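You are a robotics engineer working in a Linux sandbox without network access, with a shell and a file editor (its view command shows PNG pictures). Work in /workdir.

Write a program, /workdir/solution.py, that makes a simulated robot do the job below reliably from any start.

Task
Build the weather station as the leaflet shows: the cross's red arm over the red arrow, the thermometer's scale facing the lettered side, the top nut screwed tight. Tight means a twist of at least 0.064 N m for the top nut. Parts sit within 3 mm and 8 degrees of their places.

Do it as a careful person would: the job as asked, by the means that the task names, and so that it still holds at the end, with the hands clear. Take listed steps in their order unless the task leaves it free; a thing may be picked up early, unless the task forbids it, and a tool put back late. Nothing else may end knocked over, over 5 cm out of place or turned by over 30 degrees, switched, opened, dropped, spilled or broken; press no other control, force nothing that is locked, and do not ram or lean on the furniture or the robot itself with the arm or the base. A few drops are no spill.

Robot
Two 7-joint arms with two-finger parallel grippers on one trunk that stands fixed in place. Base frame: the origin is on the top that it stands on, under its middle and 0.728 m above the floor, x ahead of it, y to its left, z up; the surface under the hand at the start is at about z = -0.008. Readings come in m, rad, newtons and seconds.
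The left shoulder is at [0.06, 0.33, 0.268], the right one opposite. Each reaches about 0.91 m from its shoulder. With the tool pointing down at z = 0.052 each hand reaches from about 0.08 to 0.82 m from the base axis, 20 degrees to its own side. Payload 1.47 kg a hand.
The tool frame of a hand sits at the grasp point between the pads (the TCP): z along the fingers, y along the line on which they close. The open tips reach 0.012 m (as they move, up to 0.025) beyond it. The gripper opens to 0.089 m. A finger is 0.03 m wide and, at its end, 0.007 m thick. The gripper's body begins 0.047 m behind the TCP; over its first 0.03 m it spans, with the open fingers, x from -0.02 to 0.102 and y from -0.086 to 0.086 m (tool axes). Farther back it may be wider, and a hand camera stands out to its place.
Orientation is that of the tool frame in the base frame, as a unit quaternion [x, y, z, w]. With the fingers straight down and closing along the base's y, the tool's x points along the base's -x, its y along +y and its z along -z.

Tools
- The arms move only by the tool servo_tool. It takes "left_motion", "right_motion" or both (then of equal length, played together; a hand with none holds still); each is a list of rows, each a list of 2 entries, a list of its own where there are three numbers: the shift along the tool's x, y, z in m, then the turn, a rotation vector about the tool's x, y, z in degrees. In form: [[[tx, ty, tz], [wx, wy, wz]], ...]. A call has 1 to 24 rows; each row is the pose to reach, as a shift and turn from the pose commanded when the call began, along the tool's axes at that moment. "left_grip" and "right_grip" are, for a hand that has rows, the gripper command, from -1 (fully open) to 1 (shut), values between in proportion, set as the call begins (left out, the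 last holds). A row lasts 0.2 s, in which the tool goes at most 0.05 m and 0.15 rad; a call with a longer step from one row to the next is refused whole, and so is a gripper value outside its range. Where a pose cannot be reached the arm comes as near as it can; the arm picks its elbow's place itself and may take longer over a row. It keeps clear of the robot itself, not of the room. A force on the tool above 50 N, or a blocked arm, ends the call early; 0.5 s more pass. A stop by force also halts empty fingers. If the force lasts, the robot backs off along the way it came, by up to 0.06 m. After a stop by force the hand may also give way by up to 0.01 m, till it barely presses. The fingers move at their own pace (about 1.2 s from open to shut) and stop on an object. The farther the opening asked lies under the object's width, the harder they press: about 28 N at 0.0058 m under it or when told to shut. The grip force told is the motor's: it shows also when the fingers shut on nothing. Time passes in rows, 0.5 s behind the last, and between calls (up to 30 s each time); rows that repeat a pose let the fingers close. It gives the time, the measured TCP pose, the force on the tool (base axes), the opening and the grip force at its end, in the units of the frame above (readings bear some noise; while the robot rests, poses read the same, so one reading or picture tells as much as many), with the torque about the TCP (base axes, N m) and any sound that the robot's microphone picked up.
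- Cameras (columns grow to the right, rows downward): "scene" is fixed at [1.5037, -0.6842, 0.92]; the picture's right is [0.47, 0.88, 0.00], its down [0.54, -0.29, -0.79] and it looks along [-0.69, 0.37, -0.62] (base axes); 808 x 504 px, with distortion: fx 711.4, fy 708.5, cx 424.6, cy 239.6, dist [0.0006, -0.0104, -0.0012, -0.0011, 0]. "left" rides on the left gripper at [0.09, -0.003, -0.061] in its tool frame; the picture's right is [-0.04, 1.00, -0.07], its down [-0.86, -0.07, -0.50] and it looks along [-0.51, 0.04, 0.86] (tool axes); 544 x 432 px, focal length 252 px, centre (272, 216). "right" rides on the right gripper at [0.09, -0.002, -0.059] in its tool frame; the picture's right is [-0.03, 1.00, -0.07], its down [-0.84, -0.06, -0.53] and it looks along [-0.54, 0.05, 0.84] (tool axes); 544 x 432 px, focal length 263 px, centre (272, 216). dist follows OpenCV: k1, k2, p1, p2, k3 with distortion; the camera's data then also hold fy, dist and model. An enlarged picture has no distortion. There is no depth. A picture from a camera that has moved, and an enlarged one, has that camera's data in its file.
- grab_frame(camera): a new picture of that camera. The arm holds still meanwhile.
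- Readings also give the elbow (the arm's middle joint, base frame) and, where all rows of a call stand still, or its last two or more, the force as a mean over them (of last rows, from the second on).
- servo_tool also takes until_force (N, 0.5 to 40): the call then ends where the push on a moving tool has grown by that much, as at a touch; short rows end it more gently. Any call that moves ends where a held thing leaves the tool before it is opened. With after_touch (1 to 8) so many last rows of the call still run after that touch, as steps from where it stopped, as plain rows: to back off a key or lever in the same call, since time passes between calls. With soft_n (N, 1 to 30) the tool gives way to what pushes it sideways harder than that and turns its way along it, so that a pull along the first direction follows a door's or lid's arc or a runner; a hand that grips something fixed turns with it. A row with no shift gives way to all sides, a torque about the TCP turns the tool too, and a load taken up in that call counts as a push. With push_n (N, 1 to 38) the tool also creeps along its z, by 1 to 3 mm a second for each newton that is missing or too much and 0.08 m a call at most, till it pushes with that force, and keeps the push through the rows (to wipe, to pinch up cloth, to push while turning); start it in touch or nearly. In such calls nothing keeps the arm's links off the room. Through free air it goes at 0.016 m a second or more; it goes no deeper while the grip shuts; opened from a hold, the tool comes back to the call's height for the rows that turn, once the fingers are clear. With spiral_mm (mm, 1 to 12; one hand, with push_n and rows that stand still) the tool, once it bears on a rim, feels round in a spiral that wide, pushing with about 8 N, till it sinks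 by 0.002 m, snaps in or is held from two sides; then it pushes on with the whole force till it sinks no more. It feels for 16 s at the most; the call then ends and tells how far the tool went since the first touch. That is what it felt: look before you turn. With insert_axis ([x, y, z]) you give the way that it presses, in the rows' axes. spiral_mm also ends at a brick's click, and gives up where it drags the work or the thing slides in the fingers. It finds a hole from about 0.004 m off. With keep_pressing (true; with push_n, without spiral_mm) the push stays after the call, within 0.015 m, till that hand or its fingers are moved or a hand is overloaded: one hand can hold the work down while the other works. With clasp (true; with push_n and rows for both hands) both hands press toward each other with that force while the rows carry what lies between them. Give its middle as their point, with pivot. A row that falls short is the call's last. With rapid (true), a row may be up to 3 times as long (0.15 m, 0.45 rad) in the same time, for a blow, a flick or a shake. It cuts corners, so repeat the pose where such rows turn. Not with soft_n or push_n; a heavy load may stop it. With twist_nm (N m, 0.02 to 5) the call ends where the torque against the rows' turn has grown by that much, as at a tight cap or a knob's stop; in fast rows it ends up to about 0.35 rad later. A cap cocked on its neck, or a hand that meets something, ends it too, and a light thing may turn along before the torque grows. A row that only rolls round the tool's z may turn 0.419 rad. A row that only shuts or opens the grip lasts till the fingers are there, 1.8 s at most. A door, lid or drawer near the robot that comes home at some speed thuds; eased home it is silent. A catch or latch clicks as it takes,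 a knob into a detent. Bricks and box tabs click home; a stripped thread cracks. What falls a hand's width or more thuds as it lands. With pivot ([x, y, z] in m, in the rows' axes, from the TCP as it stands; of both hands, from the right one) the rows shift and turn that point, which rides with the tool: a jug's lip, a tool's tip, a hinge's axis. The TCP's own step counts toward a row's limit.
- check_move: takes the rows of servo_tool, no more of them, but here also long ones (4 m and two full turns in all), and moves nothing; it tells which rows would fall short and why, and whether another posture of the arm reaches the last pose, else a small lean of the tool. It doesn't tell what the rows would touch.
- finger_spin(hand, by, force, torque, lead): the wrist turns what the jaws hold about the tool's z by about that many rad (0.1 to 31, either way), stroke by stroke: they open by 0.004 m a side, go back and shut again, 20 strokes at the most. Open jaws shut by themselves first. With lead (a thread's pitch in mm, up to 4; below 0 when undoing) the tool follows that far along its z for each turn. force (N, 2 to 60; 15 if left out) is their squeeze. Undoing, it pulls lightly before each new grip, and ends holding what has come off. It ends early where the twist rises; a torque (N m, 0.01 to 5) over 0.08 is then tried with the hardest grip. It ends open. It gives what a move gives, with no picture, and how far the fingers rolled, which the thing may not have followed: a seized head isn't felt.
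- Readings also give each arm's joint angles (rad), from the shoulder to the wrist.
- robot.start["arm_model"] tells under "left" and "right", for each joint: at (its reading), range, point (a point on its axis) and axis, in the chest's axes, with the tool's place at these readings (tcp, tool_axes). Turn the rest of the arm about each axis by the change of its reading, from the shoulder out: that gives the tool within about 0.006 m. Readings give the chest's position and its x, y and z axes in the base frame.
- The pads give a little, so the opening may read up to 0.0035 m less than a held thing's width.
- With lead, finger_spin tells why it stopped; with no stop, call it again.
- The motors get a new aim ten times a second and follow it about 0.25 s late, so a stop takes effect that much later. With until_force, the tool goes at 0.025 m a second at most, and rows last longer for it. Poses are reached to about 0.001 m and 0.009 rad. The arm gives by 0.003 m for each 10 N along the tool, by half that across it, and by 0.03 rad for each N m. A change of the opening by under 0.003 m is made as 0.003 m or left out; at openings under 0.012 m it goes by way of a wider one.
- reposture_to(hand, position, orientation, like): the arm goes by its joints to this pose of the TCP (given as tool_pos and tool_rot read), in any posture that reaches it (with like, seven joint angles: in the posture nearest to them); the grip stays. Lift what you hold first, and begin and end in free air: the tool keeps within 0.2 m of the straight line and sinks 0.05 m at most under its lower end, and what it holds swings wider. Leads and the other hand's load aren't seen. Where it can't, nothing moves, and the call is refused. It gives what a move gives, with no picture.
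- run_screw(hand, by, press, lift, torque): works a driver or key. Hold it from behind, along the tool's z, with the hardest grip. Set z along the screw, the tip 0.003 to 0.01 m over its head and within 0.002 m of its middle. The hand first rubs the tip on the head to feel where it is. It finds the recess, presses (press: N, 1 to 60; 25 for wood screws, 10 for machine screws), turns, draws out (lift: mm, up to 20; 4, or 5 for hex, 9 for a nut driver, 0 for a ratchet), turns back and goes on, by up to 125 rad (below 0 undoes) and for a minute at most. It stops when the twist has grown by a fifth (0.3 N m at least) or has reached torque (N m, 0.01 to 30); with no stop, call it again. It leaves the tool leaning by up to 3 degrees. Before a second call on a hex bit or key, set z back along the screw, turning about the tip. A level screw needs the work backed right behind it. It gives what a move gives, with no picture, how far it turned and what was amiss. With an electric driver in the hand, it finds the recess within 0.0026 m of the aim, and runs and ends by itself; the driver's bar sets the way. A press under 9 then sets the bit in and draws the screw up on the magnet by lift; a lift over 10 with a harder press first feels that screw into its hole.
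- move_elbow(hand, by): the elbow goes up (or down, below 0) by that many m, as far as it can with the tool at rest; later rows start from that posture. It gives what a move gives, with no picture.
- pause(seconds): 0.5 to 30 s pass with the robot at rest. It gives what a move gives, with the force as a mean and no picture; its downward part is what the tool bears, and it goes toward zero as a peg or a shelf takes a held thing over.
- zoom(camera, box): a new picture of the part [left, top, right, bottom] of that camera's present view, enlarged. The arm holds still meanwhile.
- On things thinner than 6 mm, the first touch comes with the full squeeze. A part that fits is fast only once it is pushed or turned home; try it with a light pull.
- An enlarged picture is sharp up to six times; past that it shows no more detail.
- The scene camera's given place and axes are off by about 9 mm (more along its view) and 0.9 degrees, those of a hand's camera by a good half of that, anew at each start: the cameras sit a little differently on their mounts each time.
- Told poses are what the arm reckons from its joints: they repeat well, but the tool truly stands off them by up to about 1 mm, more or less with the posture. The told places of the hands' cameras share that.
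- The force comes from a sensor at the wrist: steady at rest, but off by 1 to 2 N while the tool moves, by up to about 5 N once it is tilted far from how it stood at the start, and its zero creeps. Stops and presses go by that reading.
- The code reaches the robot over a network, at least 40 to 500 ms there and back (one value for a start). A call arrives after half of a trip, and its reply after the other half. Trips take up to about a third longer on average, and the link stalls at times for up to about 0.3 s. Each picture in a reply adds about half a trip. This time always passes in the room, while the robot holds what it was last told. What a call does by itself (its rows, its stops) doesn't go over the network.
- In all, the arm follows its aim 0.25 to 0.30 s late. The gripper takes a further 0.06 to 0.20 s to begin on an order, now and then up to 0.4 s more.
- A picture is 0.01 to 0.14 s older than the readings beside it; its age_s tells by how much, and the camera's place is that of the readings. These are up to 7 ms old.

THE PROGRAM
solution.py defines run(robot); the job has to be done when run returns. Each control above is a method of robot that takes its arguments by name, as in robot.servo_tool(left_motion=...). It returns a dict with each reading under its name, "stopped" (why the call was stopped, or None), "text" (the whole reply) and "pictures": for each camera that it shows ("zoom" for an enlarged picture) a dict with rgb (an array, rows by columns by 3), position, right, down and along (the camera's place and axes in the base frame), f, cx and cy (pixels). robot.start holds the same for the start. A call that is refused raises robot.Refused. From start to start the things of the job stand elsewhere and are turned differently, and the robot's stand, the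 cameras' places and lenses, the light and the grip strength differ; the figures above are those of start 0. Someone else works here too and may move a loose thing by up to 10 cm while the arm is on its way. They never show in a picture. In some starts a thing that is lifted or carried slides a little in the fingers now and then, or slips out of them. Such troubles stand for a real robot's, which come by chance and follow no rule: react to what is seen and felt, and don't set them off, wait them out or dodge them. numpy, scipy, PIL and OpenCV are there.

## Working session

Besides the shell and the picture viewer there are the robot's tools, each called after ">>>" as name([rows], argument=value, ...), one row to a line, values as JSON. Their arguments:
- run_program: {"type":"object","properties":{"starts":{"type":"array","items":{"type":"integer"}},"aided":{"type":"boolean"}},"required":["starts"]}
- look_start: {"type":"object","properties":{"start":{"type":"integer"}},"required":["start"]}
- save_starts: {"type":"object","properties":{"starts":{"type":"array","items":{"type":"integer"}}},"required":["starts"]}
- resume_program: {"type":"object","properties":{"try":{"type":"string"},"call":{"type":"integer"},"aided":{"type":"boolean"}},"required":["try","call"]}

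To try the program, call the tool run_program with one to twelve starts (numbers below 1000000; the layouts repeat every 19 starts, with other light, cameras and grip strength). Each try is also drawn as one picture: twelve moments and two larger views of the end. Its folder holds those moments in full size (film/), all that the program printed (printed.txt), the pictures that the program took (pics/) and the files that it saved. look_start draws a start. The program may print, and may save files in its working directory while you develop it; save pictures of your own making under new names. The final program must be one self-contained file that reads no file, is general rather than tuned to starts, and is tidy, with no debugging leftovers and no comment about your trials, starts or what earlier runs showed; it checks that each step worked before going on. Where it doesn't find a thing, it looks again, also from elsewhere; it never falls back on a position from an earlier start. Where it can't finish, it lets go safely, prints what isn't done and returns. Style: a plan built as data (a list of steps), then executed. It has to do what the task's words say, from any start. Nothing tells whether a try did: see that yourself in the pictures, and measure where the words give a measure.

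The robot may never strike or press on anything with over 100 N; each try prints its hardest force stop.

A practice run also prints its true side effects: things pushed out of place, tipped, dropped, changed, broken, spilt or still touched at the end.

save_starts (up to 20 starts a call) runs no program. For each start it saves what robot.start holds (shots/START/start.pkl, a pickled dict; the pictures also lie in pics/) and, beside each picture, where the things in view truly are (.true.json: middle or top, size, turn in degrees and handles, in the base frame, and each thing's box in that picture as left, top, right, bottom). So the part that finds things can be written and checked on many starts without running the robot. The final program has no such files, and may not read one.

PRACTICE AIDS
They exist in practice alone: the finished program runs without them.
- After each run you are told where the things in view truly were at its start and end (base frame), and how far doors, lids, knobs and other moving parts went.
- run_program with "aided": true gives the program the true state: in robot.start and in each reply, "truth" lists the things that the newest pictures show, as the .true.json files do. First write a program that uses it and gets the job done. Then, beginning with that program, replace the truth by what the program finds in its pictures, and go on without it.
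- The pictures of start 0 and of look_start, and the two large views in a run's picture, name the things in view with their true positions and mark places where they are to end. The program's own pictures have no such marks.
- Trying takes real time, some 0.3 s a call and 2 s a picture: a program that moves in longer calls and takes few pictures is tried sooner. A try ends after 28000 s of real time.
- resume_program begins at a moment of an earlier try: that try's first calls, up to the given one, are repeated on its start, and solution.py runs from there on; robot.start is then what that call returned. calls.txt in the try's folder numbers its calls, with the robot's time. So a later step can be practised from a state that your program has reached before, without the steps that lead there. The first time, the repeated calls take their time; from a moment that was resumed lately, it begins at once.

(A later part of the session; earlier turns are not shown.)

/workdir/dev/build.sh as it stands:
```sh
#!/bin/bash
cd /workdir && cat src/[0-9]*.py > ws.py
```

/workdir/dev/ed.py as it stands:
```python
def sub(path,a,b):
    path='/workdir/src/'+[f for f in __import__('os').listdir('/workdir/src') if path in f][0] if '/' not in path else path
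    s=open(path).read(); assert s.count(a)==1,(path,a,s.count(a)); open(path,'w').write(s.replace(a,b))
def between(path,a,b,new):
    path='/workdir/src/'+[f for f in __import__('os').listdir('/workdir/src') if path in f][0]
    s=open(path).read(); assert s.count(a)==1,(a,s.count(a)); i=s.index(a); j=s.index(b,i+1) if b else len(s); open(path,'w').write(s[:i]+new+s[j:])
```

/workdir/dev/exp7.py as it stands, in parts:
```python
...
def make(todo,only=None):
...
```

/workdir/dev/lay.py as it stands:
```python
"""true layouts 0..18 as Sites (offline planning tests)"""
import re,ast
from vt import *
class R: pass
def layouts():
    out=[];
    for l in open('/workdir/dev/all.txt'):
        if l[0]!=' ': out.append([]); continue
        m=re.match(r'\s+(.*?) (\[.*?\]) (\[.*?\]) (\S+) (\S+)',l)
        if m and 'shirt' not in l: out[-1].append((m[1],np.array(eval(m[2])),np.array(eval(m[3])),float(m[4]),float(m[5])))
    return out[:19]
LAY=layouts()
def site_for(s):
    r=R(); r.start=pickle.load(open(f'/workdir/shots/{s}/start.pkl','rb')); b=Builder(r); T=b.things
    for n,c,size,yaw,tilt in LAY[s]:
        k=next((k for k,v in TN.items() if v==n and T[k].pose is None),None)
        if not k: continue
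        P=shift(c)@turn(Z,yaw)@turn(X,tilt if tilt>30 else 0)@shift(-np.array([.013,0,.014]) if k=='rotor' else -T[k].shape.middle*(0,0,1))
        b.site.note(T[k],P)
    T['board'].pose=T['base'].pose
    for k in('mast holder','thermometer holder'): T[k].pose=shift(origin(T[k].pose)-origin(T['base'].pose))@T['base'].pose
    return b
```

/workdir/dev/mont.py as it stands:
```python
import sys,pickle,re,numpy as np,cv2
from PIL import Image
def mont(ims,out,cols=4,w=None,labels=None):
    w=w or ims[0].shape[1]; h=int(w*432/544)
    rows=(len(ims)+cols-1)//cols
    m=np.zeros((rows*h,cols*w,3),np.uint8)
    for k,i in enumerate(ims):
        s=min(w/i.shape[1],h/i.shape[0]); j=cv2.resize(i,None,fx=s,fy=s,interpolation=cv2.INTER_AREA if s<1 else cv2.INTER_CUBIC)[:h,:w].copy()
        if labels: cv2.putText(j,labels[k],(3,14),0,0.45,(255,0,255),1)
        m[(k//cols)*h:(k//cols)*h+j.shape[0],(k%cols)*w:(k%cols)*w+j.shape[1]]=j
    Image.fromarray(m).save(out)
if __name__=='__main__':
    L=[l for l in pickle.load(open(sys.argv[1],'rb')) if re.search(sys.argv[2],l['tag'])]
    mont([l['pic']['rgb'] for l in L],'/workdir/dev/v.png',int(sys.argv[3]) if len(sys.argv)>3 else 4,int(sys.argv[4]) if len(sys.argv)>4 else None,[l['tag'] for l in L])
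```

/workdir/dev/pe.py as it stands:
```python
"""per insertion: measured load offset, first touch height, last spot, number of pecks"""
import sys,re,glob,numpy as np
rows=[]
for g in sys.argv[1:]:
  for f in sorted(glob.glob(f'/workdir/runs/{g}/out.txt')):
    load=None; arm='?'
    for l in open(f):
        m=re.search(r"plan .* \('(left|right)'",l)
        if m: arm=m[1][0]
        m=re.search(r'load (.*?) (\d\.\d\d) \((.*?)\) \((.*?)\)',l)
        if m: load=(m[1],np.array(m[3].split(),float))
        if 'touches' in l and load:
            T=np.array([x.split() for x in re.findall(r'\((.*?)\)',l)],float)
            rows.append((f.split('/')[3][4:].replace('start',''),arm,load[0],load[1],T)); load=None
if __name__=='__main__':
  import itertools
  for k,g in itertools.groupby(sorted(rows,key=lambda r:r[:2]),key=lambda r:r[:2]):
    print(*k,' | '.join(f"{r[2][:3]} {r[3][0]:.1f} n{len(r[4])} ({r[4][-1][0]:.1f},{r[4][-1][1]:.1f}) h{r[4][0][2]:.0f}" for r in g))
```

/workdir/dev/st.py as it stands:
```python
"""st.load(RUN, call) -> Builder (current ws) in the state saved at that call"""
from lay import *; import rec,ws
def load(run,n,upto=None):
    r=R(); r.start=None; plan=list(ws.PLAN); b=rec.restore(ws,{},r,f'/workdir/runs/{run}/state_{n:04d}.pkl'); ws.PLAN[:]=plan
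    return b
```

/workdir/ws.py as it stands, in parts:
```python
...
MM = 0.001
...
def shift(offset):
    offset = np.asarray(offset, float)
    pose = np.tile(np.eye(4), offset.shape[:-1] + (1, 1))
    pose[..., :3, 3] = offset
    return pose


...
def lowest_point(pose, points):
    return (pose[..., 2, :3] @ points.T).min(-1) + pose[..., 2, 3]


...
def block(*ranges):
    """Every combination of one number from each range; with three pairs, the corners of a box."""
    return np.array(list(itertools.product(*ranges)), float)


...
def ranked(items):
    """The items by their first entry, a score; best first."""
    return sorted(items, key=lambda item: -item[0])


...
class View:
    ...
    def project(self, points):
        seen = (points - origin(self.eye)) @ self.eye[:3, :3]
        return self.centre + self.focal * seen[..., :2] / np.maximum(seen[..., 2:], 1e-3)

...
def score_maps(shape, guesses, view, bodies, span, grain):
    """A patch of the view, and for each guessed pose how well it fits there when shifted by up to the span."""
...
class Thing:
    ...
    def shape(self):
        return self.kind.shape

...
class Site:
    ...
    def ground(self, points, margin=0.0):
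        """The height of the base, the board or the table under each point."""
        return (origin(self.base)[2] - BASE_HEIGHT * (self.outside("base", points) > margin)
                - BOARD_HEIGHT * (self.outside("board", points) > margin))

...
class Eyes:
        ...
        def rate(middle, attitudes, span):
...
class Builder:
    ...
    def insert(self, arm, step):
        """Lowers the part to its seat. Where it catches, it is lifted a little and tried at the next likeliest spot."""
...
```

```bash
cd /workdir && cat dev/exp7.py dev/wrapper_drop.py dev/rec.py; cat dev/br.sh; cat dev/cl.py; ls runs/028_start402 | head; grep -n "" runs/028_start402/calls.txt | sed -n 380,400p | cut -c1-200
```

```text
"""practice: put parts into awkward poses first, then let the program recover.  todo: {part: 'drop' | [leans...]}"""
import sys; sys.path.insert(0,'/workdir/dev')
import rec, numpy as np, os
from dataclasses import replace
def make(todo,only=None):
  def patch(ws,S):
    if only: ws.PLAN[:]=[s for s in ws.PLAN if s.part in only]
    ws.ATTEMPTS=8
    o=ws.Builder.persist; Z=ws.Z
    def spoil(b,st):
        th=b.things[st.part]; how=todo[st.part]; rng=np.random.default_rng(int(abs(th.pose[0,3])*1e6))
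        if how in('drop','drag'):
            t=b.site.plan_relay(th); b.grasp(th,t); arm=t.arm; b.lift(arm)
            for k in range(20):
                p=ws.apply_one(b.site.base,(rng.choice([-1,1])*rng.uniform(.1,.25),rng.uniform(-.06,.06),rng.uniform(.13,.2)+.08*(st.part=='mast')))
                pol=arm.to_polar(ws.shift(p)@ws.DOWNWARD); pol[3]=rng.uniform(-60,60); pol[4:]=rng.choice([-1,1])*rng.uniform(20,45),rng.uniform(-25,10)
                if arm.postures(arm.from_polar(pol)[None])[1][0]>1 and b.site.route(arm,arm.from_polar(pol)) is not None and b.site.room(arm,arm.from_polar(pol)[None],.088,b.site.obstacles(arm,th))[1][0]>.035: break
            b.travel(arm,arm.from_polar(pol)); b.let_go(arm).lose(); b.link.call('pause',seconds=2)
            if how=='drag': b.locate(st); b.drag(th)
        else:
            for L in how:
                b.locate(st); kind=th.kind; th.kind=replace(kind,leans=(L,))
                try:
                    t=b.site.plan_relay(th)
                    if not t:
                        b.site.daring=1; t=b.site.plan_relay(th)
                    if not t: print('CANNOT SPOIL',L); break
                    b.grasp(th,t); b.lift(t.arm); pr=b.site.plan_relay; b.site.plan_relay=lambda th:ws.Transfer(0,0,0,0,rng.uniform(0,9))
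                    try: b.set_down(t.arm)
                    finally: del b.site.plan_relay
                finally: th.kind=kind
                if th.pose is not None: th.lose()
    def persist(b,task,*a):
        if a and a[0].part in todo:
            try: b.site.daring=0; spoil(b,a[0])
            except ws.Trouble as e: print('SPOIL FAILED',e); b.recover()
            print('SPOILT',a[0].part)
        return o(b,task,*a)
    ws.Builder.persist=persist
  return patch
def start(): return int(os.getcwd().split('start')[-1])
import sys; sys.path.insert(0,'/workdir/dev')
import rec, exp7
def run(robot):
    B=['tube','funnel','thermometer']; A=['mast','cross','lower spacer','vane','upper spacer','rotor','nut']
    only=A if abs(robot.start['left_tool_pos'][0]*1e4)%2<1 else B
    try: only=A if exp7.start()%2 else B
    except Exception: pass
    rec.run(robot,patch=exp7.make({p:'drop' for p in only},only))
"""dev wrapper: logs and records a run of ws.py"""
import sys,io,os,time,pickle,traceback,contextlib,importlib.util,shutil,copy
import numpy as np, cv2
from numpy.linalg import inv,norm
TN={'mast':'mast','cross':'direction cross','vane':'wind vane','rotor':'wind cup rotor','tube':'rain tube','funnel':'rain funnel','thermometer':'thermometer','nut':'top nut','lower spacer':'spacer','upper spacer':'spacer','leaflet':'leaflet','base':'weather station base'}
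def load_ws(path):
    spec=importlib.util.spec_from_file_location('ws',path); m=importlib.util.module_from_spec(spec); sys.modules['ws']=m; spec.loader.exec_module(m); return m
def pack(r):
    r=dict(r); r['pictures']={k:{**p,'rgb':cv2.imencode('.png',p['rgb'],[cv2.IMWRITE_PNG_COMPRESSION,1])[1]} for k,p in r.get('pictures',{}).items()}; return r
def unpack(r):
    r=dict(r); r['pictures']={k:{**p,'rgb':cv2.imdecode(p['rgb'],1)} for k,p in r.get('pictures',{}).items()}; return r
class Tap:
    def __init__(s,robot):
        s.robot=robot; s.start=robot.start; s.Refused=robot.Refused; s.n=0
        s.buf=[('start',{},pack(robot.start))]; s.k=0
    def flush(s):
        pickle.dump(s.buf,open(f'rec_{s.k:03d}.pkl','wb')); s.k+=1; s.buf=[]
    def __getattr__(s,name):
        def f(**kw):
            s.n+=1
            try: r=getattr(s.robot,name)(**kw)
            except s.Refused as e:
                s.buf.append((name,kw,str(e))); raise
            s.buf.append((name,kw,pack(r)))
            if len(s.buf)>=80: s.flush()
            return r
        return f
class End(BaseException): pass
def records(d):
    import glob
    return [x for f in sorted(glob.glob(d+'/rec_*.pkl')) for x in pickle.load(open(f,'rb'))]
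class Replay:
    class Refused(Exception): pass
    def __init__(s,d,stop=None):
        s.R=records(d); s.start=unpack(s.R[0][2]); s.n=0; s.stop=stop or len(s.R)-1
    def __getattr__(s,name):
        def f(**kw):
            if s.n>=s.stop: raise End()
            s.n+=1; nm,k,r=s.R[s.n]
            if nm!=name: print('DIVERGED',s.n,nm,name); raise End()
            if isinstance(r,str): raise s.Refused(r)
            return unpack(r)
        return f
def instrument(ws,robot,cases=None):
    S=dict(b=None,t0=time.process_time(),truth={})
    def P(*a):
        if S.get('offs'): print('      touches',*S.pop('offs'))
        print(f'[{robot.n:4d} t{S["b"].link.readings["time"]:.0f} c{time.process_time()-S["t0"]:.0f}]',*a,flush=True)
    def mm(v): return '('+' '.join(f'{x*1e3:.1f}' for x in v)+')'
    def dg(T): return '('+' '.join(f'{x:.1f}' for x in np.degrees(ws.rotvec_of(T)))+')'
    def err(thing,pose):
        c=ws.apply_one(pose,thing.shape.middle); T=[t for t in S['b'].link.readings.get('truth',[]) if t['name']==TN.get(thing.name)]
        if not T: return ''
        t=min(T,key=lambda t:norm(c-t['centre'])); tc=np.array(t['centre'])
        if thing.name=='rotor': tc=tc-.013*ws.turn(ws.Z,t['yaw'])[:3,0]; c=ws.apply_one(pose,(0,0,.014))
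        return f'ERR{mm(c-tc)} yaw{ws.wrap(ws.heading(pose[:3,0])-t["yaw"],thing.kind.period or .01):.0f} tilt{ws.lean(pose):.0f}/{t["tilt"]}'
    def hook(cls,name,after,before=None):
        if not hasattr(cls,name): return
        o=getattr(cls,name)
        def f(self,*a,**k):
            if before: before(self,*a,**k)
            r=o(self,*a,**k)
            if after: after(r,self,*a,**k)
            return r
        setattr(cls,name,f)
    def call(r,self,control,**k):
        if (r.get('stopped') and not(S.get('seat') is not None and any(a.load for a in S['b'].arms) and 'as much as was asked' in r['stopped'])) or control=='finger_spin' or 'sound' in r.get('text',''):
            h='left' if 'left_motion' in k or k.get('hand')=='left' else 'right'
            P('  ',control,{a:b for a,b in k.items() if a in('until_force','push_n')},(r['stopped'] or '').split(';')[0].split('): ')[-1].replace('the force on the tool changed by as much as was asked','touch')[:70],r.get(h+'_tool_pos'),r.get(h+'_ft_force'),[l[-70:] for l in r['text'].split('\n') if 'since the first' in l or 'rolled' in l or 'sound' in l or 'heard' in l])
    hook(ws.Link,'call',call)
    hook(ws.Builder,'__init__',lambda r,self,*a:S.update(b=self))
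    hook(ws.Site,'search',lambda r,self,th,v,*a,**k:P('search',th.name,v.camera.name,[f'{s:.2f} {mm(ws.origin(p))} l{ws.lean(p):.0f}' for s,p in r[:3]]))
    hook(ws.Eyes,'calibrate',lambda r,self,v,*a:P('calib',v[0].camera.name,mm(ws.origin(v[0].camera.correction)),dg(v[0].camera.correction),v[0].camera.grey,mm(ws.origin(r)),err(self.site.things['base'],r)))
    hook(ws.Eyes,'track',lambda r,self,th,g,v,*a,**k:P('track',th.name,f'{r[0]:.2f}',mm(ws.origin(r[1])-ws.origin(g)),dg(r[1]@inv(g)),err(th,r[1])))
    hook(ws.Eyes,'track_load',lambda r,self,arm,*a:P('load',arm.load.name,f'{r[0]:.2f}',mm(ws.origin(r[1])-ws.origin(arm.held)),dg(r[1]@inv(arm.held)),err(arm.load,arm.tool@r[1]),'w',arm.opening,self.link.readings[arm.side+'_gripper_force']))
    hook(ws.Eyes,'track_socket',lambda r,self,th,*a:P('socket',th.name,mm(ws.origin(r)-ws.origin(th.pose)),dg(r@inv(th.pose)),err(th,r)))
    hook(ws.Eyes,'track_seated',lambda r,self,th,seat,*a:P('seated',th.name,f'{r[0]:.2f}',mm(ws.origin(r[1])-ws.origin(seat)),dg(r[1]@inv(seat)),err(th,r[1])))
    hook(ws.Arm,'swivel_to',lambda r,a,s:S['q'][2]!=s and P('swivel',a.side,S['q'][[0,2]],a.joints[[0,2]],mm(ws.origin(a.tool)-S['p'])),lambda a,s:S.update(q=a.joints,p=ws.origin(a.tool)))
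    hook(ws.Eyes,'read_scale',lambda r,self,th,v:P('scale',v.camera.name,r,err(th,th.pose)))
    hook(ws.Eyes,'identify',lambda r,self,th,p,v:P('identify',th.name,f'{r[0]:.2f}',mm(p),mm(ws.apply_one(r[1],th.shape.middle)-p),f'l{ws.lean(r[1]):.0f}',err(th,r[1])))
    hook(ws.Eyes,'track_base',lambda r,self,v:P('base',f'{r:.2f}',mm(ws.origin(self.site.base-S['base'])),dg(self.site.base@inv(S['base'])),err(self.site.things['base'],self.site.base)),lambda self,v:S.update(base=self.site.base))
    hook(ws.Builder,'let_go',lambda r,self,a:P('letgo',r.name,f'l{ws.lean(r.pose):.0f} t{ws.tilt(a.tool):.0f}',err(r,r.pose)))
    hook(ws.Site,'plan_transfer',lambda r,self,th,*a,**k:th in self.things.values() and P('plan',th.name,r and (r.arm.side,th.kind.grips.index(r.grip),r.arm.to_polar(th.pose@r.grasp).round(2).tolist(),round(r.opening,3),f't{ws.tilt(r.grasp):.0f} c{r.cost:.0f}')))
    hook(ws.Site,'plan_drag',lambda r,self,a,th:P('drag',th.name,a.side,mm(th.middle),r and (round(ws.tilt(r[0])),mm(ws.origin(r[1]-r[0])))))
    hook(ws.Builder,'aim',lambda r,self,arm,step:S.update(seat=r[0],way=step.way),lambda *a:S.update(seat=None))
    def sv(r,arm,poses,*a,**k):
        if arm.load and S.get('seat') is not None:
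            o=inv(S['seat'])@arm.tool@arm.held; d=ws.origin(o); dt=ws.turn(ws.Z,-ws.heading((inv(S['seat'])@arm.tool)[:3,0]))[:3,:3]@d
            if d[2]-S['way']<.02 and norm(d[:2])<.01 and (r or S.get('all')): S.setdefault('offs',[]).append(mm([*dt[:2],d[2]-S['way']])+('' if r else 'f' if k else 't'))
    hook(ws.Arm,'servo',sv)
    def snap(self,step):
        P('=== step',step.part)
        if isinstance(robot,Tap):
            st=dict(things={n:dict(t.__dict__,kind=None) for n,t in self.things.items()},cams={c.name:(c.correction,c.grey) for c in [self.eyes.scene]+[a.camera for a in self.arms]},
              arms={a.side:(a.board,a.load and a.load.name,a.held,a.load and a.load.kind.grips.index(a.grip)) for a in self.arms},readings={k:v for k,v in self.link.readings.items() if k!='pictures'},start=pack(S['start']))
            pickle.dump(st,open(f'state_{robot.n+S.get("n0",0):04d}.pkl','wb'))
    hook(ws.Builder,'carry_out',None,snap)
    S['P']=P; S['hook']=hook
    return S
def restore(ws,S,robot,path):
    st=pickle.load(open(path,'rb')); now=robot.start; robot.start=S['start']=unpack(st['start']); S['n0']=int(path[-8:-4])
    b=ws.Builder(robot); b.link.readings.update(st['readings'])
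    for n,d in st['things'].items():
        if n not in b.things: b.site.note(b.things[n[:-7]],d['pose'])
    for n,d in st['things'].items(): b.things[n].__dict__.update({k:v for k,v in d.items() if k!='kind'})
    for c in [b.eyes.scene]+[a.camera for a in b.arms]: c.correction,c.grey=st['cams'][c.name]
    for a in b.arms: a.board,l,a.held,g=st['arms'][a.side]; a.load=l and b.things[l]; a.grip=l and a.load.kind.grips[g]
    b.survey=lambda:None
    ws.PLAN[:]=[s for s in ws.PLAN if not b.things[s.part].fitted]
    return b
def run(robot,state=None,patch=None):
    shutil.copy('/workdir/ws.py','ws_used.py'); ws=load_ws('ws_used.py'); tap=Tap(robot)
    with open('out.txt','w') as f, contextlib.redirect_stdout(f):
        S=instrument(ws,tap); S['start']=robot.start
        if patch: patch(ws,S)
        try:
            if state: restore(ws,S,tap,state).build()
            else: ws.run(tap)
        except End: pass
        except Exception: traceback.print_exc(file=f)
        finally: tap.flush()
    L=open('out.txt').read().split('\n')
    print(sum('in its place.' in l for l in L),'placed;',sum('Trouble' in l for l in L),'troubles;',L[-2][:150])
#!/bin/bash
# br.sh RUN from-regex n : brief log (plans, identifies, drags, letgos, troubles)
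awk -v p="${2:-.}" '$0~p{f=1} f' /workdir/runs/$1/out.txt | grep -E "identify|drag|letgo|Trouble|SPOIL|plan .*\(|in its place\.|Traceback" | sed -E "s/ t[0-9]+ c[0-9]+\]/]/; s/\[ +/[/; s/, \[[-0-9., ]+\]//; s/ ERR\([^)]*\) yaw-?[0-9]+//; s/\.[0-9]([ )])/\1/g; s/'//g" | head -${3:-80} | cut -c1-100
"""cl.py RUN a b name: calls with pose, force and the true pose of a thing"""
import sys,rec,numpy as np
R=rec.records('/workdir/runs/'+sys.argv[1])
for n in range(int(sys.argv[2]),int(sys.argv[3])+1):
    nm,k,r=R[n]
    if nm=='zoom': continue
    h='left' if 'left_motion' in k or k.get('hand')=='left' else 'right'; p=np.array(r[h+'_tool_pos'])
    T=sorted([t for t in r.get('truth',[]) if sys.argv[4] in t['name']],key=lambda t:np.linalg.norm(p-t['centre']))[:1]
    print(n,f"t{r['time']:.0f}",{a:round(b,2) for a,b in k.items() if a in('until_force','push_n',h+'_grip')},p,r[h+'_ft_force'],r[h+'_grip_width'],(r['stopped'] or '')[:18],[(t['centre'],t['tilt']) for t in T])
calls.txt
film
film.png
pics
printed.txt
solution.py
380:380 829.7 s servo_tool
381:381 831.8 s servo_tool
382:382 832.6 s servo_tool
383:383 833.8 s servo_tool
384:384 835.8 s servo_tool
385:385 836.6 s servo_tool
386:386 837.8 s servo_tool
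387:387 839.9 s servo_tool
388:388 840.7 s servo_tool
389:389 841.9 s servo_tool
390:390 844.0 s servo_tool
391:391 844.8 s servo_tool
392:392 846.0 s servo_tool
393:393 848.1 s servo_tool
394:394 848.9 s servo_tool
395:395 850.1 s servo_tool
396:396 852.1 s servo_tool
397:397 852.9 s servo_tool
398:398 854.1 s servo_tool
399:399 856.2 s servo_tool
400:400 857.0 s servo_tool
```

```bash
cd /workdir && cat > solution.py <<'E'
import sys; sys.path.insert(0,'/workdir/dev')
import rec, exp7
def run(robot): rec.run(robot,patch=exp7.make({},['tube','funnel']))
E
cat > /tmp/e.py <<'E'
from ed import *
between('eyes','        def rate(middle, attitudes, span):','        found = []\n        for rest in thing.kind.rests:','''        def rate(middle, attitudes, span):
            poses, places = attitudes @ shift(-shape.middle), middle + block(*[np.arange(-span, span, grain)] * 3)
            heights = places[:, 2] - self.site.ground(places, -shape.radius)
            scores = -1.0 * (lowest_point(poses, shape.corners)[:, None] + heights < -MM - span / 8)
            for twin in twins:
                scores -= norm(places - twin, axis=1) < shape.radius
            for view in views:
                patch, maps = score_maps(shape, shift(middle) @ poses, view, [], 1.3 * span, grain)
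                pixels = patch.project(places) - patch.project(middle) + maps.shape[1] // 2
                u, v = np.clip(np.round(pixels), 0, maps.shape[1] - 1).astype(int).T
                scores += maps[:, v, u] / len(views)
            return ranked(zip(scores.max(1), attitudes, places[scores.argmax(1)]))

''')
E
dev/py /tmp/e.py && bash dev/build.sh && (dev/py id2.py '02[3-7]_*' mast > /tmp/id_mast.txt 2>&1 &) ; sleep 1
```

```text
(no output)
```

>>> run_program(starts=[399,402], aided=true)

```text
start 399: the program ran to its end; ended at 204 s after 95 calls; force stops 0; side effects: none; picture: runs/029_start399/film.png
truly, at the start (base frame, m): mast middle [0.3, -0.055, 0.08], turned -178.0 degrees; direction cross middle [0.16, -0.079, 0.009], turned -135.0 degrees; spacer middle [0.447, -0.205, 0.009], turned 130.0 degrees; wind vane middle [0.27, -0.307, 0.014], turned 173.0 degrees; spacer middle [0.697, -0.17, 0.009], turned -159.0 degrees; wind cup rotor middle [0.897, -0.17, 0.015], turned -44.0 degrees; rain tube middle [0.599, 0.026, 0.038], turned 50.0 degrees; rain funnel middle [0.769, -0.042, 0.016], turned 95.0 degrees; thermometer middle [0.689, 0.009, 0.05], turned -169.0 degrees; top nut middle [0.751, 0.063, 0.009], turned -95.0 degrees; leaflet middle [0.48, 0.171, 0.125], turned 9.0 degrees; weather station base middle [0.512, -0.111, 0.015], turned 9.0 degrees; grey work board middle [0.515, -0.131, 0.006], turned 9.0 degrees
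truly, at the end (base frame, m): mast middle [0.3, -0.055, 0.08], turned -178.0 degrees; direction cross middle [0.16, -0.079, 0.009], turned -135.0 degrees; spacer middle [0.447, -0.205, 0.009], turned 130.0 degrees; wind vane middle [0.27, -0.307, 0.014], turned 173.0 degrees; spacer middle [0.697, -0.17, 0.009], turned -159.0 degrees; wind cup rotor middle [0.897, -0.17, 0.015], turned -44.0 degrees; rain tube middle [0.409, -0.128, 0.048], turned 22.0 degrees; rain funnel middle [0.409, -0.128, 0.091], turned 13.0 degrees; thermometer middle [0.689, 0.009, 0.05], turned -169.0 degrees; top nut middle [0.751, 0.063, 0.009], turned -95.0 degrees; toy crane crank middle [0.443, 0.617, 0.17], turned to -0.0 degrees (shut 0.0, open 720.0); toy crane jib middle [0.457, 0.579, 0.137], turned to 0.0 degrees (shut 0.0, open 90.0)
truly, parts that move: toy crane crank turns from 0 (shut) to 720 (open) degrees: -0 at the start, -0 to -0 on the way, -0 at the end; toy crane jib turns from 0 (shut) to 90 (open) degrees: 0 at the start, 0 to 0 on the way, 0 at the end
2 placed; 0 troubles; The weather station is built.

start 402: the program ran to its end; ended at 989 s after 647 calls; force stops 0; side effects: none; picture: runs/029_start402/film.png
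truly, at the start (base frame, m): mast middle [0.371, -0.204, 0.086], turned 178.0 degrees; direction cross middle [0.312, -0.372, 0.015], turned -133.0 degrees; spacer middle [0.402, -0.161, 0.015], turned 122.0 degrees; wind vane middle [0.549, -0.426, 0.02], turned -34.0 degrees; spacer middle [0.338, 0.25, 0.006], turned 129.0 degrees; wind cup rotor middle [0.685, 0.347, 0.02], turned -18.0 degrees; rain tube middle [0.438, 0.121, 0.044], turned -79.0 degrees; rain funnel middle [0.619, 0.182, 0.022], turned -42.0 degrees; thermometer middle [0.438, 0.185, 0.056], turned -100.0 degrees; top nut middle [0.571, 0.414, 0.006], turned -115.0 degrees; leaflet middle [0.197, -0.021, 0.13], turned 88.0 degrees; weather station base middle [0.494, -0.022, 0.021], turned 80.0 degrees; grey work board middle [0.513, -0.026, 0.012], turned 80.0 degrees
truly, at the end (base frame, m): mast middle [0.371, -0.204, 0.086], turned 178.0 degrees; direction cross middle [0.312, -0.372, 0.015], turned -133.0 degrees; spacer middle [0.402, -0.161, 0.015], turned 122.0 degrees; wind vane middle [0.549, -0.426, 0.02], turned -34.0 degrees; spacer middle [0.338, 0.25, 0.006], turned 129.0 degrees; wind cup rotor middle [0.685, 0.347, 0.02], turned -18.0 degrees; rain tube middle [0.477, -0.127, 0.054], turned -96.0 degrees; rain funnel middle [0.477, -0.127, 0.097], turned 149.0 degrees; thermometer middle [0.438, 0.185, 0.056], turned -100.0 degrees; top nut middle [0.571, 0.414, 0.006], turned -115.0 degrees; orange t-shirt middle [0.385, 0.597, 0.008], its own corners (two of the hem, then the upper outer ends) [[0.376, 0.71, 0.011], [0.45, 0.696, 0.005], [0.455, 0.615, 0.007], [0.327, 0.636, 0.008]], the middle of its top edge [0.399, 0.707, 0.007], 28% lying open
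2 placed; 7 troubles; The weather station is built.
```

```bash
cd /workdir && cat /tmp/id_mast.txt; awk '/step funnel/{f=1} f' runs/029_start402/out.txt | cut -c1-330 | head -70; echo; awk '/step funnel/{f=1} f' runs/029_start399/out.txt | cut -c1-250 | tail -12
```

```text
023_start3 77mas 40>41 e54 l-1 | 143mas 61>62 e8 l-3 | 180mas 79>65 e7 l5 3s
024_start3 76mas 71>65 e4 l-1 | 127mas 71>72 e3 l4 | 185mas 60>62 e5 l0 | 247mas 57>69 e3 l4 | 332mas 76>66 e3 l8 3s
024_start5 77mas 78>70 e4 l0 | 104mas 75>74 e1 l1 | 153mas 74>74 e2 l-0 | 219mas 83>82 e1 l-0 | 257mas 75>66 e4 l-1 | 307mas 64>70 e2 l3 | 355mas 76>73 e2 l-0 3s
027_start5 76mas 79>74 e3 l1 | 90mas 47>61 e4 l3 | 110mas 54>57 e4 l5 | 225mas 48>53 e5 l7 | 277mas 52>55 e4 l5 | 366mas 70>48 e7 l3 | 426mas 70>75 e1 l1 | 444mas 45>61 e3 l3 4s
[  82 t163 c32] === step funnel
[  82 t163 c34] plan funnel ('left', 0, [-14.71, 0.58, 0.05, 15.56, -0.07, -0.04], 0.073, 't0 c3')
[  85 t172 c34] track funnel 0.96 (-2.2 -2.6 0.4) (0.1 0.0 -0.0) ERR(-3.0 -1.2 2.6) yaw0 tilt0/0
[  87 t175 c34] track funnel 0.00 (4.4 4.1 -0.3) (-0.1 0.0 0.0) ERR(-59.6 -73.1 2.3) yaw0 tilt0/0
Trouble: the funnel was not where it had been
[  88 t178 c34] === step funnel
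[  93 t186 c35] swivel left [ 1.185 -1.019] [0.555 0.009] (0.0 -0.4 0.2)
[  98 t195 c40] identify funnel 0.24 (616.0 180.8 24.6) (55.7 45.3 22.5) l65 ERR(-8.4 -31.9 25.1) yaw-0 tilt65/0
[ 100 t205 c40] swivel left [ 0.361 -0.485] [ 0.447 -0.522] (0.2 -0.2 0.0)
[ 109 t205 c41] search funnel scene ['0.94 (680.0 259.3 8.6) l0']
[ 116 t222 c47] identify funnel 0.94 (680.0 259.3 24.1) (-0.5 -3.2 -1.7) l1 ERR(-0.5 -1.8 0.5) yaw-0 tilt1/0
[ 116 t222 c47] plan funnel ('left', 0, [-6.8, 0.62, 0.05, 117.33, 0.25, 0.74], 0.073, 't0 c4')
[ 119 t230 c47] track funnel 0.98 (1.7 -0.8 2.0) (-0.2 -0.6 -0.0) ERR(1.1 -2.5 2.4) yaw-0 tilt0/0
[ 121 t234 c47] track funnel 0.92 (0.0 -0.1 0.1) (0.0 -0.0 -0.0) ERR(1.1 -2.6 2.5) yaw-0 tilt0/0
[ 127 t246 c47] base 0.93 (-1.2 1.8 0.0) (0.0 0.0 0.4) ERR(-2.0 0.7 1.7) yaw0 tilt0/0
[ 129 t246 c48] load funnel 0.93 (-2.4 1.0 0.0) (-0.0 -0.1 -0.0) ERR(-1.0 -4.6 3.4) yaw0 tilt1/1 w 0.0542 16.6
[ 131 t249 c48] socket tube (1.1 -0.9 -0.1) (0.8 0.0 -0.0) ERR(0.3 1.4 3.3) yaw-0 tilt0/0
Trouble: the funnel did not go home
      touches (-0.3 -0.1 -0.1) (0.9 -0.3 -0.3) (-0.3 0.1 -0.2) (1.2 0.4 -0.3) (0.3 0.9 0.1) (-1.1 -0.5 -0.2) (0.1 -0.2 -0.3) (-0.6 0.2 -0.3) (-1.5 0.4 -0.3) (0.6 0.2 -0.3) (0.1 -0.9 -0.2) (-1.0 0.9 -0.4) (1.2 -0.8 -0.4) (-0.6 -1.2 -0.2)
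[ 175 t312 c48] === step funnel
[ 177 t314 c48] base 0.95 (0.0 0.0 0.0) (0.0 0.0 -0.0) ERR(-2.0 0.7 1.7) yaw0 tilt0/0
[ 179 t314 c49] load funnel 0.93 (0.1 -0.2 -0.0) (0.0 0.4 0.0) ERR(-2.3 -5.0 2.8) yaw-0 tilt1/0 w 0.0542 16.1
[ 181 t317 c49] socket tube (1.6 -1.2 -0.2) (0.7 -0.2 -0.0) ERR(0.7 2.2 3.2) yaw0 tilt0/0
Trouble: the funnel did not go home
      touches (0.3 -0.6 -0.5) (-0.5 0.5 -0.4) (0.6 -0.2 -0.2) (-0.8 0.7 -0.4) (-0.6 -1.0 -0.4) (0.2 0.1 -0.3) (-0.8 0.3 -0.6) (0.3 0.3 -0.3) (0.1 0.2 -0.4) (0.8 -0.3 -0.1) (-1.0 -0.1 -0.5) (1.4 0.3 -0.2) (-0.2 -0.3 -0.4) (0.6 1.3 -0.4) (-1.8 -1.0 -0.4) (-1.7 0.6 -0.4) (1.4 -1.2 -0.3) (1.9 -0.4 -0.2) (-1.2 0.2 -0.2) (0.8 0.0 -0.3
[ 267 t438 c49] === step funnel
[ 269 t439 c49] base 0.94 (0.0 0.0 0.0) (0.0 0.0 -0.0) ERR(-2.0 0.7 1.7) yaw0 tilt0/0
[ 271 t439 c50] load funnel 0.93 (0.1 -0.0 0.0) (0.0 0.2 0.0) ERR(-1.7 -4.5 3.0) yaw-0 tilt1/0 w 0.0542 16.5
[ 273 t442 c50] socket tube (0.7 -0.8 -0.0) (0.9 0.4 -0.0) ERR(0.2 2.5 3.4) yaw-0 tilt1/0
Trouble: the funnel did not go home
      touches (0.2 -0.4 -0.4) (-0.5 -0.2 -0.7) (1.0 0.2 -0.2) (0.1 0.5 -0.4) (-0.5 0.4 -0.5) (-2.0 -0.2 -0.4) (0.7 -0.6 -0.4) (-0.7 -0.4 -0.5) (-1.2 0.1 -0.5) (0.6 0.2 -0.5) (1.6 -0.9 -0.2) (0.1 -0.6 -0.4) (1.7 -0.0 -0.4) (0.8 1.7 -0.5) (-1.1 0.9 -0.3) (-0.1 0.4 -0.8) (-0.9 -0.9 -0.4) (1.0 0.7 -0.5) (0.4 0.8 -0.5) (0.1 -1.6 -0.5
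[ 401 t622 c50] === step funnel
[ 404 t635 c50]    servo_tool {'until_force': 3} touch [0.6035, 0.2028, 0.0499] [-0.4, -0.2, 0.7] []
[ 405 t636 c50] letgo funnel l0 t1 ERR(-4.3 1.5 2.6) yaw0 tilt0/0
Trouble: the funnel has to be taken anew
[ 407 t642 c50] === step funnel
[ 414 t657 c56] identify funnel 0.88 (600.7 203.5 24.6) (5.3 -0.6 -2.1) l0 ERR(1.0 0.9 0.4) yaw0 tilt0/0
[ 414 t657 c56] plan funnel ('left', 0, [-13.09, 0.56, 0.05, 45.92, -0.12, -0.15], 0.073, 't0 c3')
[ 417 t666 c57] track funnel 0.98 (-2.4 -2.3 2.0) (0.2 0.1 0.0) ERR(-1.4 -1.5 2.4) yaw0 tilt0/0
[ 419 t669 c57] track funnel 0.93 (0.1 -0.0 0.1) (0.0 -0.0 -0.0) ERR(-1.3 -1.5 2.4) yaw0 tilt0/0
[ 425 t680 c57] base 0.91 (0.0 0.0 0.0) (0.0 0.0 -0.0) ERR(-2.0 0.7 1.7) yaw0 tilt0/0
[ 427 t680 c58] load funnel 0.93 (-2.6 0.7 0.0) (0.0 0.1 0.0) ERR(-5.4 -1.6 2.4) yaw-0 tilt1/1 w 0.0525 18.7
[ 429 t683 c58] socket tube (-0.5 -1.7 0.1) (-0.0 -0.1 0.0) ERR(-2.4 2.1 3.5) yaw0 tilt1/0
Trouble: the funnel did not go home
      touches (0.2 -0.2 -0.5) (-0.4 0.1 -0.7) (0.6 0.4 -0.7) (-1.0 0.1 -0.6) (0.7 -0.9 -0.3) (-0.2 -0.3 -0.8) (1.0 -0.2 -0.6) (-0.4 0.6 -0.5) (-0.5 -1.1 -0.5) (-0.9 -0.4 -0.5) (0.6 1.4 -0.9) (1.3 0.3 -0.7) (-1.7 0.1 -0.6) (0.1 1.1 -0.7)
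[ 473 t747 c58] === step funnel
[ 475 t749 c58] base 0.90 (0.0 0.0 0.0) (0.0 0.0 -0.0) ERR(-2.0 0.7 1.7) yaw0 tilt0/0
[ 477 t749 c58] load funnel 0.94 (-0.2 -0.0 0.0) (0.0 -0.1 -0.0) ERR(-5.4 -1.2 2.7) yaw-0 tilt1/2 w 0.0525 19.0
[ 479 t752 c58] socket tube (-0.2 -1.7 -0.0) (0.2 -0.5 0.0) ERR(-2.3 2.0 3.3) yaw-0 tilt1/0
Trouble: the funnel did not go home
      touches (0.3 0.0 -0.4) (-0.4 -0.8 -0.6) (-0.1 0.1 -0.6) (-1.2 0.1 -0.6) (1.5 0.1 -0.6) (0.3 -0.5 -0.4) (0.2 0.1 -0.3) (-0.7 1.3 -0.6) (1.2 0.1 -0.6) (-0.6 0.2 -0.5) (-0.2 0.3 -0.5) (0.4 1.8 -0.6) (1.5 0.9 -0.9) (0.4 0.1 -0.7) (-1.0 -0.3 -0.7) (1.3 -1.1 -0.5) (0.9 1.2 -0.5) (0.3 -0.5 -0.5) (-1.3 -0.1 -0.6) (0.5 0.5 -0.5) (-
[ 565 t873 c59] === step funnel
[ 567 t875 c59] base 0.91 (0.8 -1.5 0.0) (-0.0 0.0 -0.4) ERR(-1.2 -0.8 1.7) yaw0 tilt0/0
[ 569 t875 c59] load funnel 0.93 (0.0 0.0 0.0) (0.0 -0.0 -0.0) ERR(-4.9 -1.5 2.2) yaw-0 tilt1/1 w 0.0525 19.0
[ 571 t878 c59] socket tube (1.1 -1.6 1.0) (1.3 -1.2 0.0) ERR(-1.5 -0.0 4.4) yaw-0 tilt1/0
      touches (0.3 -0.9 -2.2) (-0.3 0.2 -2.1) (1.1 0.4 -2.1) (0.1 -0.1 -2.2) (-1.0 -0.4 -1.9) (0.9 -0.3 -2.2) (-0.5 0.9 -1.8) (0.6 -0.1 -1.9) (-0.7 0.6 -2.0) (0.7 0.3 -2.2) (-0.2 -0.2 -2.0) (-1.5 -0.1 -2.1) (0.5 1.0 -2.1) (-0.4 -1.2 -2.3) (1.1 0.6 -2.0) (2.0 -0.9 -1.9) (-1.1 0.5 -2.0) (1.6 0.5 -1.9) (0.9 -1.6 -2.0) (1.3 0.1 -2.1
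[ 642 t979 c60] letgo funnel l1 t1 ERR(-4.3 -1.2 3.2) yaw-0 tilt1/0
[ 644 t981 c60] seated funnel 0.98 (0.2 -0.4 -0.0) (-0.0 -0.5 0.0) ERR(-2.1 -0.7 4.3) yaw-0 tilt1/0
The funnel is in its place.
[ 647 t989 c60] swivel left [ 0.281 -0.447] [ 0.463 -0.529] (0.1 0.2 -0.1)
The weather station is built.

[  72 t162 c25] track funnel 0.99 (-1.2 -0.6 -0.8) (0.1 -0.1 0.0) ERR(-0.3 -2.0 -0.3) yaw-0 tilt0/0
[  74 t166 c25] track funnel 0.98 (-0.1 -0.0 0.2) (0.0 0.0 0.0) ERR(-0.5 -2.1 -0.1) yaw-0 tilt0/0
[  80 t177 c25] swivel right [ 0.641 -0.403] [0.393 0.003] (0.2 -0.9 -0.2)
[  82 t181 c25] base 0.96 (0.0 0.0 0.0) (0.0 -0.0 0.0) ERR(0.2 -1.3 0.0) yaw0 tilt0/0
[  84 t181 c26] load funnel 0.44 (-0.6 0.1 -0.2) (0.0 -0.1 0.0) ERR(-1.0 0.3 -0.7) yaw0 tilt1/1 w 0.054 15.9
[  86 t184 c26] socket tube (1.2 -1.6 0.4) (-1.5 -1.0 -0.0) ERR(0.8 -1.9 1.1) yaw0 tilt2/0
      touches (-0.6 0.1 -10.3)
[  91 t196 c26] letgo funnel l2 t22 ERR(-0.4 -0.1 0.8) yaw-0 tilt2/0
[  93 t198 c26] seated funnel 0.78 (0.1 -0.4 -0.0) (-0.3 0.0 0.0) ERR(-0.1 -0.9 1.0) yaw0 tilt2/0
The funnel is in its place.
[  95 t204 c26] swivel right [ 0.656 -0.59 ] [ 0.471 -0.527] (-0.1 -0.3 0.1)
The weather station is built.
```

```bash
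cd /workdir && cat dev/st.py dev/vz.py; ls dev | tr '\n' ' '; grep -l "def draw\|def overlay\|def ov" dev/*.py
```

```text
"""st.load(RUN, call) -> Builder (current ws) in the state saved at that call"""
from lay import *; import rec,ws
def load(run,n,upto=None):
    r=R(); r.start=None; plan=list(ws.PLAN); b=rec.restore(ws,{},r,f'/workdir/runs/{run}/state_{n:04d}.pkl'); ws.PLAN[:]=plan
    return b
import sys; sys.path.insert(0,'/workdir/dev')
import rec,cv2,numpy as np
R=rec.records('/workdir/runs/'+sys.argv[1]); ims=[]
for n in map(int,sys.argv[2:]):
    while R[n][0]!='zoom': n-=1
    ims.append(cv2.resize(rec.unpack(R[n][2])['pictures']['zoom']['rgb'],(400,320)))
cv2.imwrite('/workdir/dev/v.png',np.hstack(ims)[...,::-1])
__pycache__ all.txt br.sh build.sh cal.py cal1.py cal16l.npy cal16r.npy cal16s.npy cl.py col.pkl col.py cs.py dim.py e1.py ed.py ev.py exp3.py exp4.py exp5.py exp6.py exp7.py fl.py id2.py idt.py lay.py leaf.png lf.py lg.sh m0.png m1.py m12.png m18.png m2.py m6.png meas.py mont.py mv.py none_cro0_9.pkl none_low0_7.pkl none_low0_9.pkl none_low90_0.pkl none_low90_3.pkl none_low90_5.pkl none_low90_6.pkl none_low90_8.pkl none_mas95_4.pkl none_mas95_9.pkl none_van-90_3.pkl none_van-90_7.pkl none_van180_11.pkl none_van90_11.pkl none_van90_7.pkl none_van90_8.pkl parts.png pe.py pe2.py pf.py pf2.py pk.py pl.py py rd.py rec.py relog.py rp.py sc.pkl sc.py scenecorr.pkl sf.py sh.py sl.py st.py sv.py t1.py t2.py t3.py t4.py t5.py tm.py tr.sh v.png v2.png vt.py vz.py why.py wrapper.py wrapper_drop.py xlib.py dev/rp.py
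dev/sh.py
dev/vt.py
```

```bash
cd /workdir && cat dev/rp.py dev/pe2.py
```

```text
"""replay a run offline; collect tracker cases; draw overlays.  usage: rp.py RUN regex [cols width]"""
import sys,re,io,glob,contextlib,copy,pickle; sys.path.insert(0,'/workdir/dev')
import rec,numpy as np,cv2
from mont import mont
def cases(run,stop=None):
    d=glob.glob(f'/workdir/runs/{run}')[0]; ws=rec.load_ws(d+'/ws_used.py'); r=rec.Replay(d,stop); C=[]
    with contextlib.redirect_stdout(io.StringIO()) as o:
        S=rec.instrument(ws,r); h=S['hook']
        def add(kind,self,th,guess,views,pose,**k):
            vs=[ws.replace(v,camera=copy.copy(v.camera)) for v in views]
            C.append(dict(tag=f'{r.n} {kind} {th.name}',run=run,kind=kind,name=th.name,shape=th.shape,guess=guess,views=vs,pose=pose,bodies=self.site.bodies(th),poses={n:t.pose for n,t in self.site.things.items()},truth=self.link.readings.get('truth'),**k))
        h(ws.Eyes,'track',lambda x,self,th,g,v,*a,**k:add('track',self,th,g,v,x[1],args=a))
        h(ws.Eyes,'track_seated',lambda x,self,th,g,v,*a,**k:add('seated',self,th,g,v if isinstance(v,list) else [v],x[1],args=a))
        h(ws.Eyes,'track_load',lambda x,self,arm,v:add('load',self,arm.load,arm.tool@arm.held,v,v[0].told@ws.inv(arm.mount)@x[1],held=arm.held,mount=arm.mount))
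        h(ws.Eyes,'track_socket',lambda x,self,th,v,*a:add('socket',self,th,th.pose,v,x))
        h(ws.Eyes,'calibrate',lambda x,self,v,*a:add('calib',self,self.site.things['base'],self.site.base,v,x))
        h(ws.Site,'search',lambda x,self,th,v,*a,**k:add('search',S['b'].eyes,th,None,[v],x[0][1] if x else None,args=a))
        try:
            m=re.search(r"state='(.*?)'",open(d+'/solution.py').read())
            rec.restore(ws,S,r,m[1]).build() if m else ws.run(r)
        except (rec.End,Exception) as e: pass
    if 'DIVERGED' in o.getvalue(): print('DIVERGED',r.n)
    return ws,C,S['b']
def draw(ws,shape,pose,view,bodies=(),size=400,border=.012):
    p=view.patch(ws.apply(pose,shape.corners),border,1e-5) if pose is not None else view; s=min(size/p.size[0],size*.794/p.size[1])
    im=cv2.resize(p.rgb.astype(np.uint8),None,fx=s,fy=s,interpolation=cv2.INTER_CUBIC if s>1 else cv2.INTER_AREA)
    for u in ws.outline(shape,pose,p,bodies)[1] if pose is not None else []:
        u=(u+.5)*s-.5; cv2.circle(im,(int(u[0]*16),int(u[1]*16)),12,(255,0,255),-1,cv2.LINE_AA,4)
    return im
if __name__=='__main__':
    ims=[];L=[]
    for run in sys.argv[1].split(','):
        ws,C,b=cases(run)
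        for c in C:
            if re.search(sys.argv[2],c['tag']):
                for v in (c['views'] if c['kind']=='calib' else c['views'][:1] if c['kind']=='load' else c['views'][-1:]):
                    ims.append(draw(ws,c['shape'],c['pose'],v,c['bodies'],int(sys.argv[4]) if len(sys.argv)>4 else 400,float(sys.argv[5]) if len(sys.argv)>5 else .012)); L.append(run[-3:]+' '+c['tag'])
    mont(ims,'/workdir/dev/v.png',min(len(ims),int(sys.argv[3]) if len(sys.argv)>3 else 4),int(sys.argv[4]) if len(sys.argv)>4 else 400,L)
from pe import *
import collections
N=collections.Counter(min(len(r[4]),6) for r in rows); print(sorted(N.items()))
for r in rows:
    if len(r[4])>=5: print(r[0],r[1],r[2][:5],r[3],'n',len(r[4]),r[4][-1],'h0',r[4][0][2],r[4][-2][2])
```

```bash
cd /workdir && dev/py rp.py 029_start402 '^(129|427) load|^(131|429) socket' 2 560 0.012
```

```text
DIVERGED 61Traceback (most recent call last):
  File "/workdir/dev/rp.py", line 38, in <module>
    mont(ims,'/workdir/dev/v.png',min(len(ims),int(sys.argv[3]) if len(sys.argv)>3 else 4),int(sys.argv[4]) if len(sys.argv)>4 else 400,L)
    ~~~~^^^^^^^^^^^^^^^^^^^^^^^^^^^^^^^^^^^^^^^^^^^^^^^^^^^^^^^^^^^^^^^^^^^^^^^^^^^^^^^^^^^^^^^^^^^^^^^^^^^^^^^^^^^^^^^^^^^^^^^^^^^^^^^^^^
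  File "/workdir/dev/mont.py", line 5, in mont
    rows=(len(ims)+cols-1)//cols
         ~~~~~~~~~~~~~~~~~^^~~~~
ZeroDivisionError: integer division or modulo by zero
```

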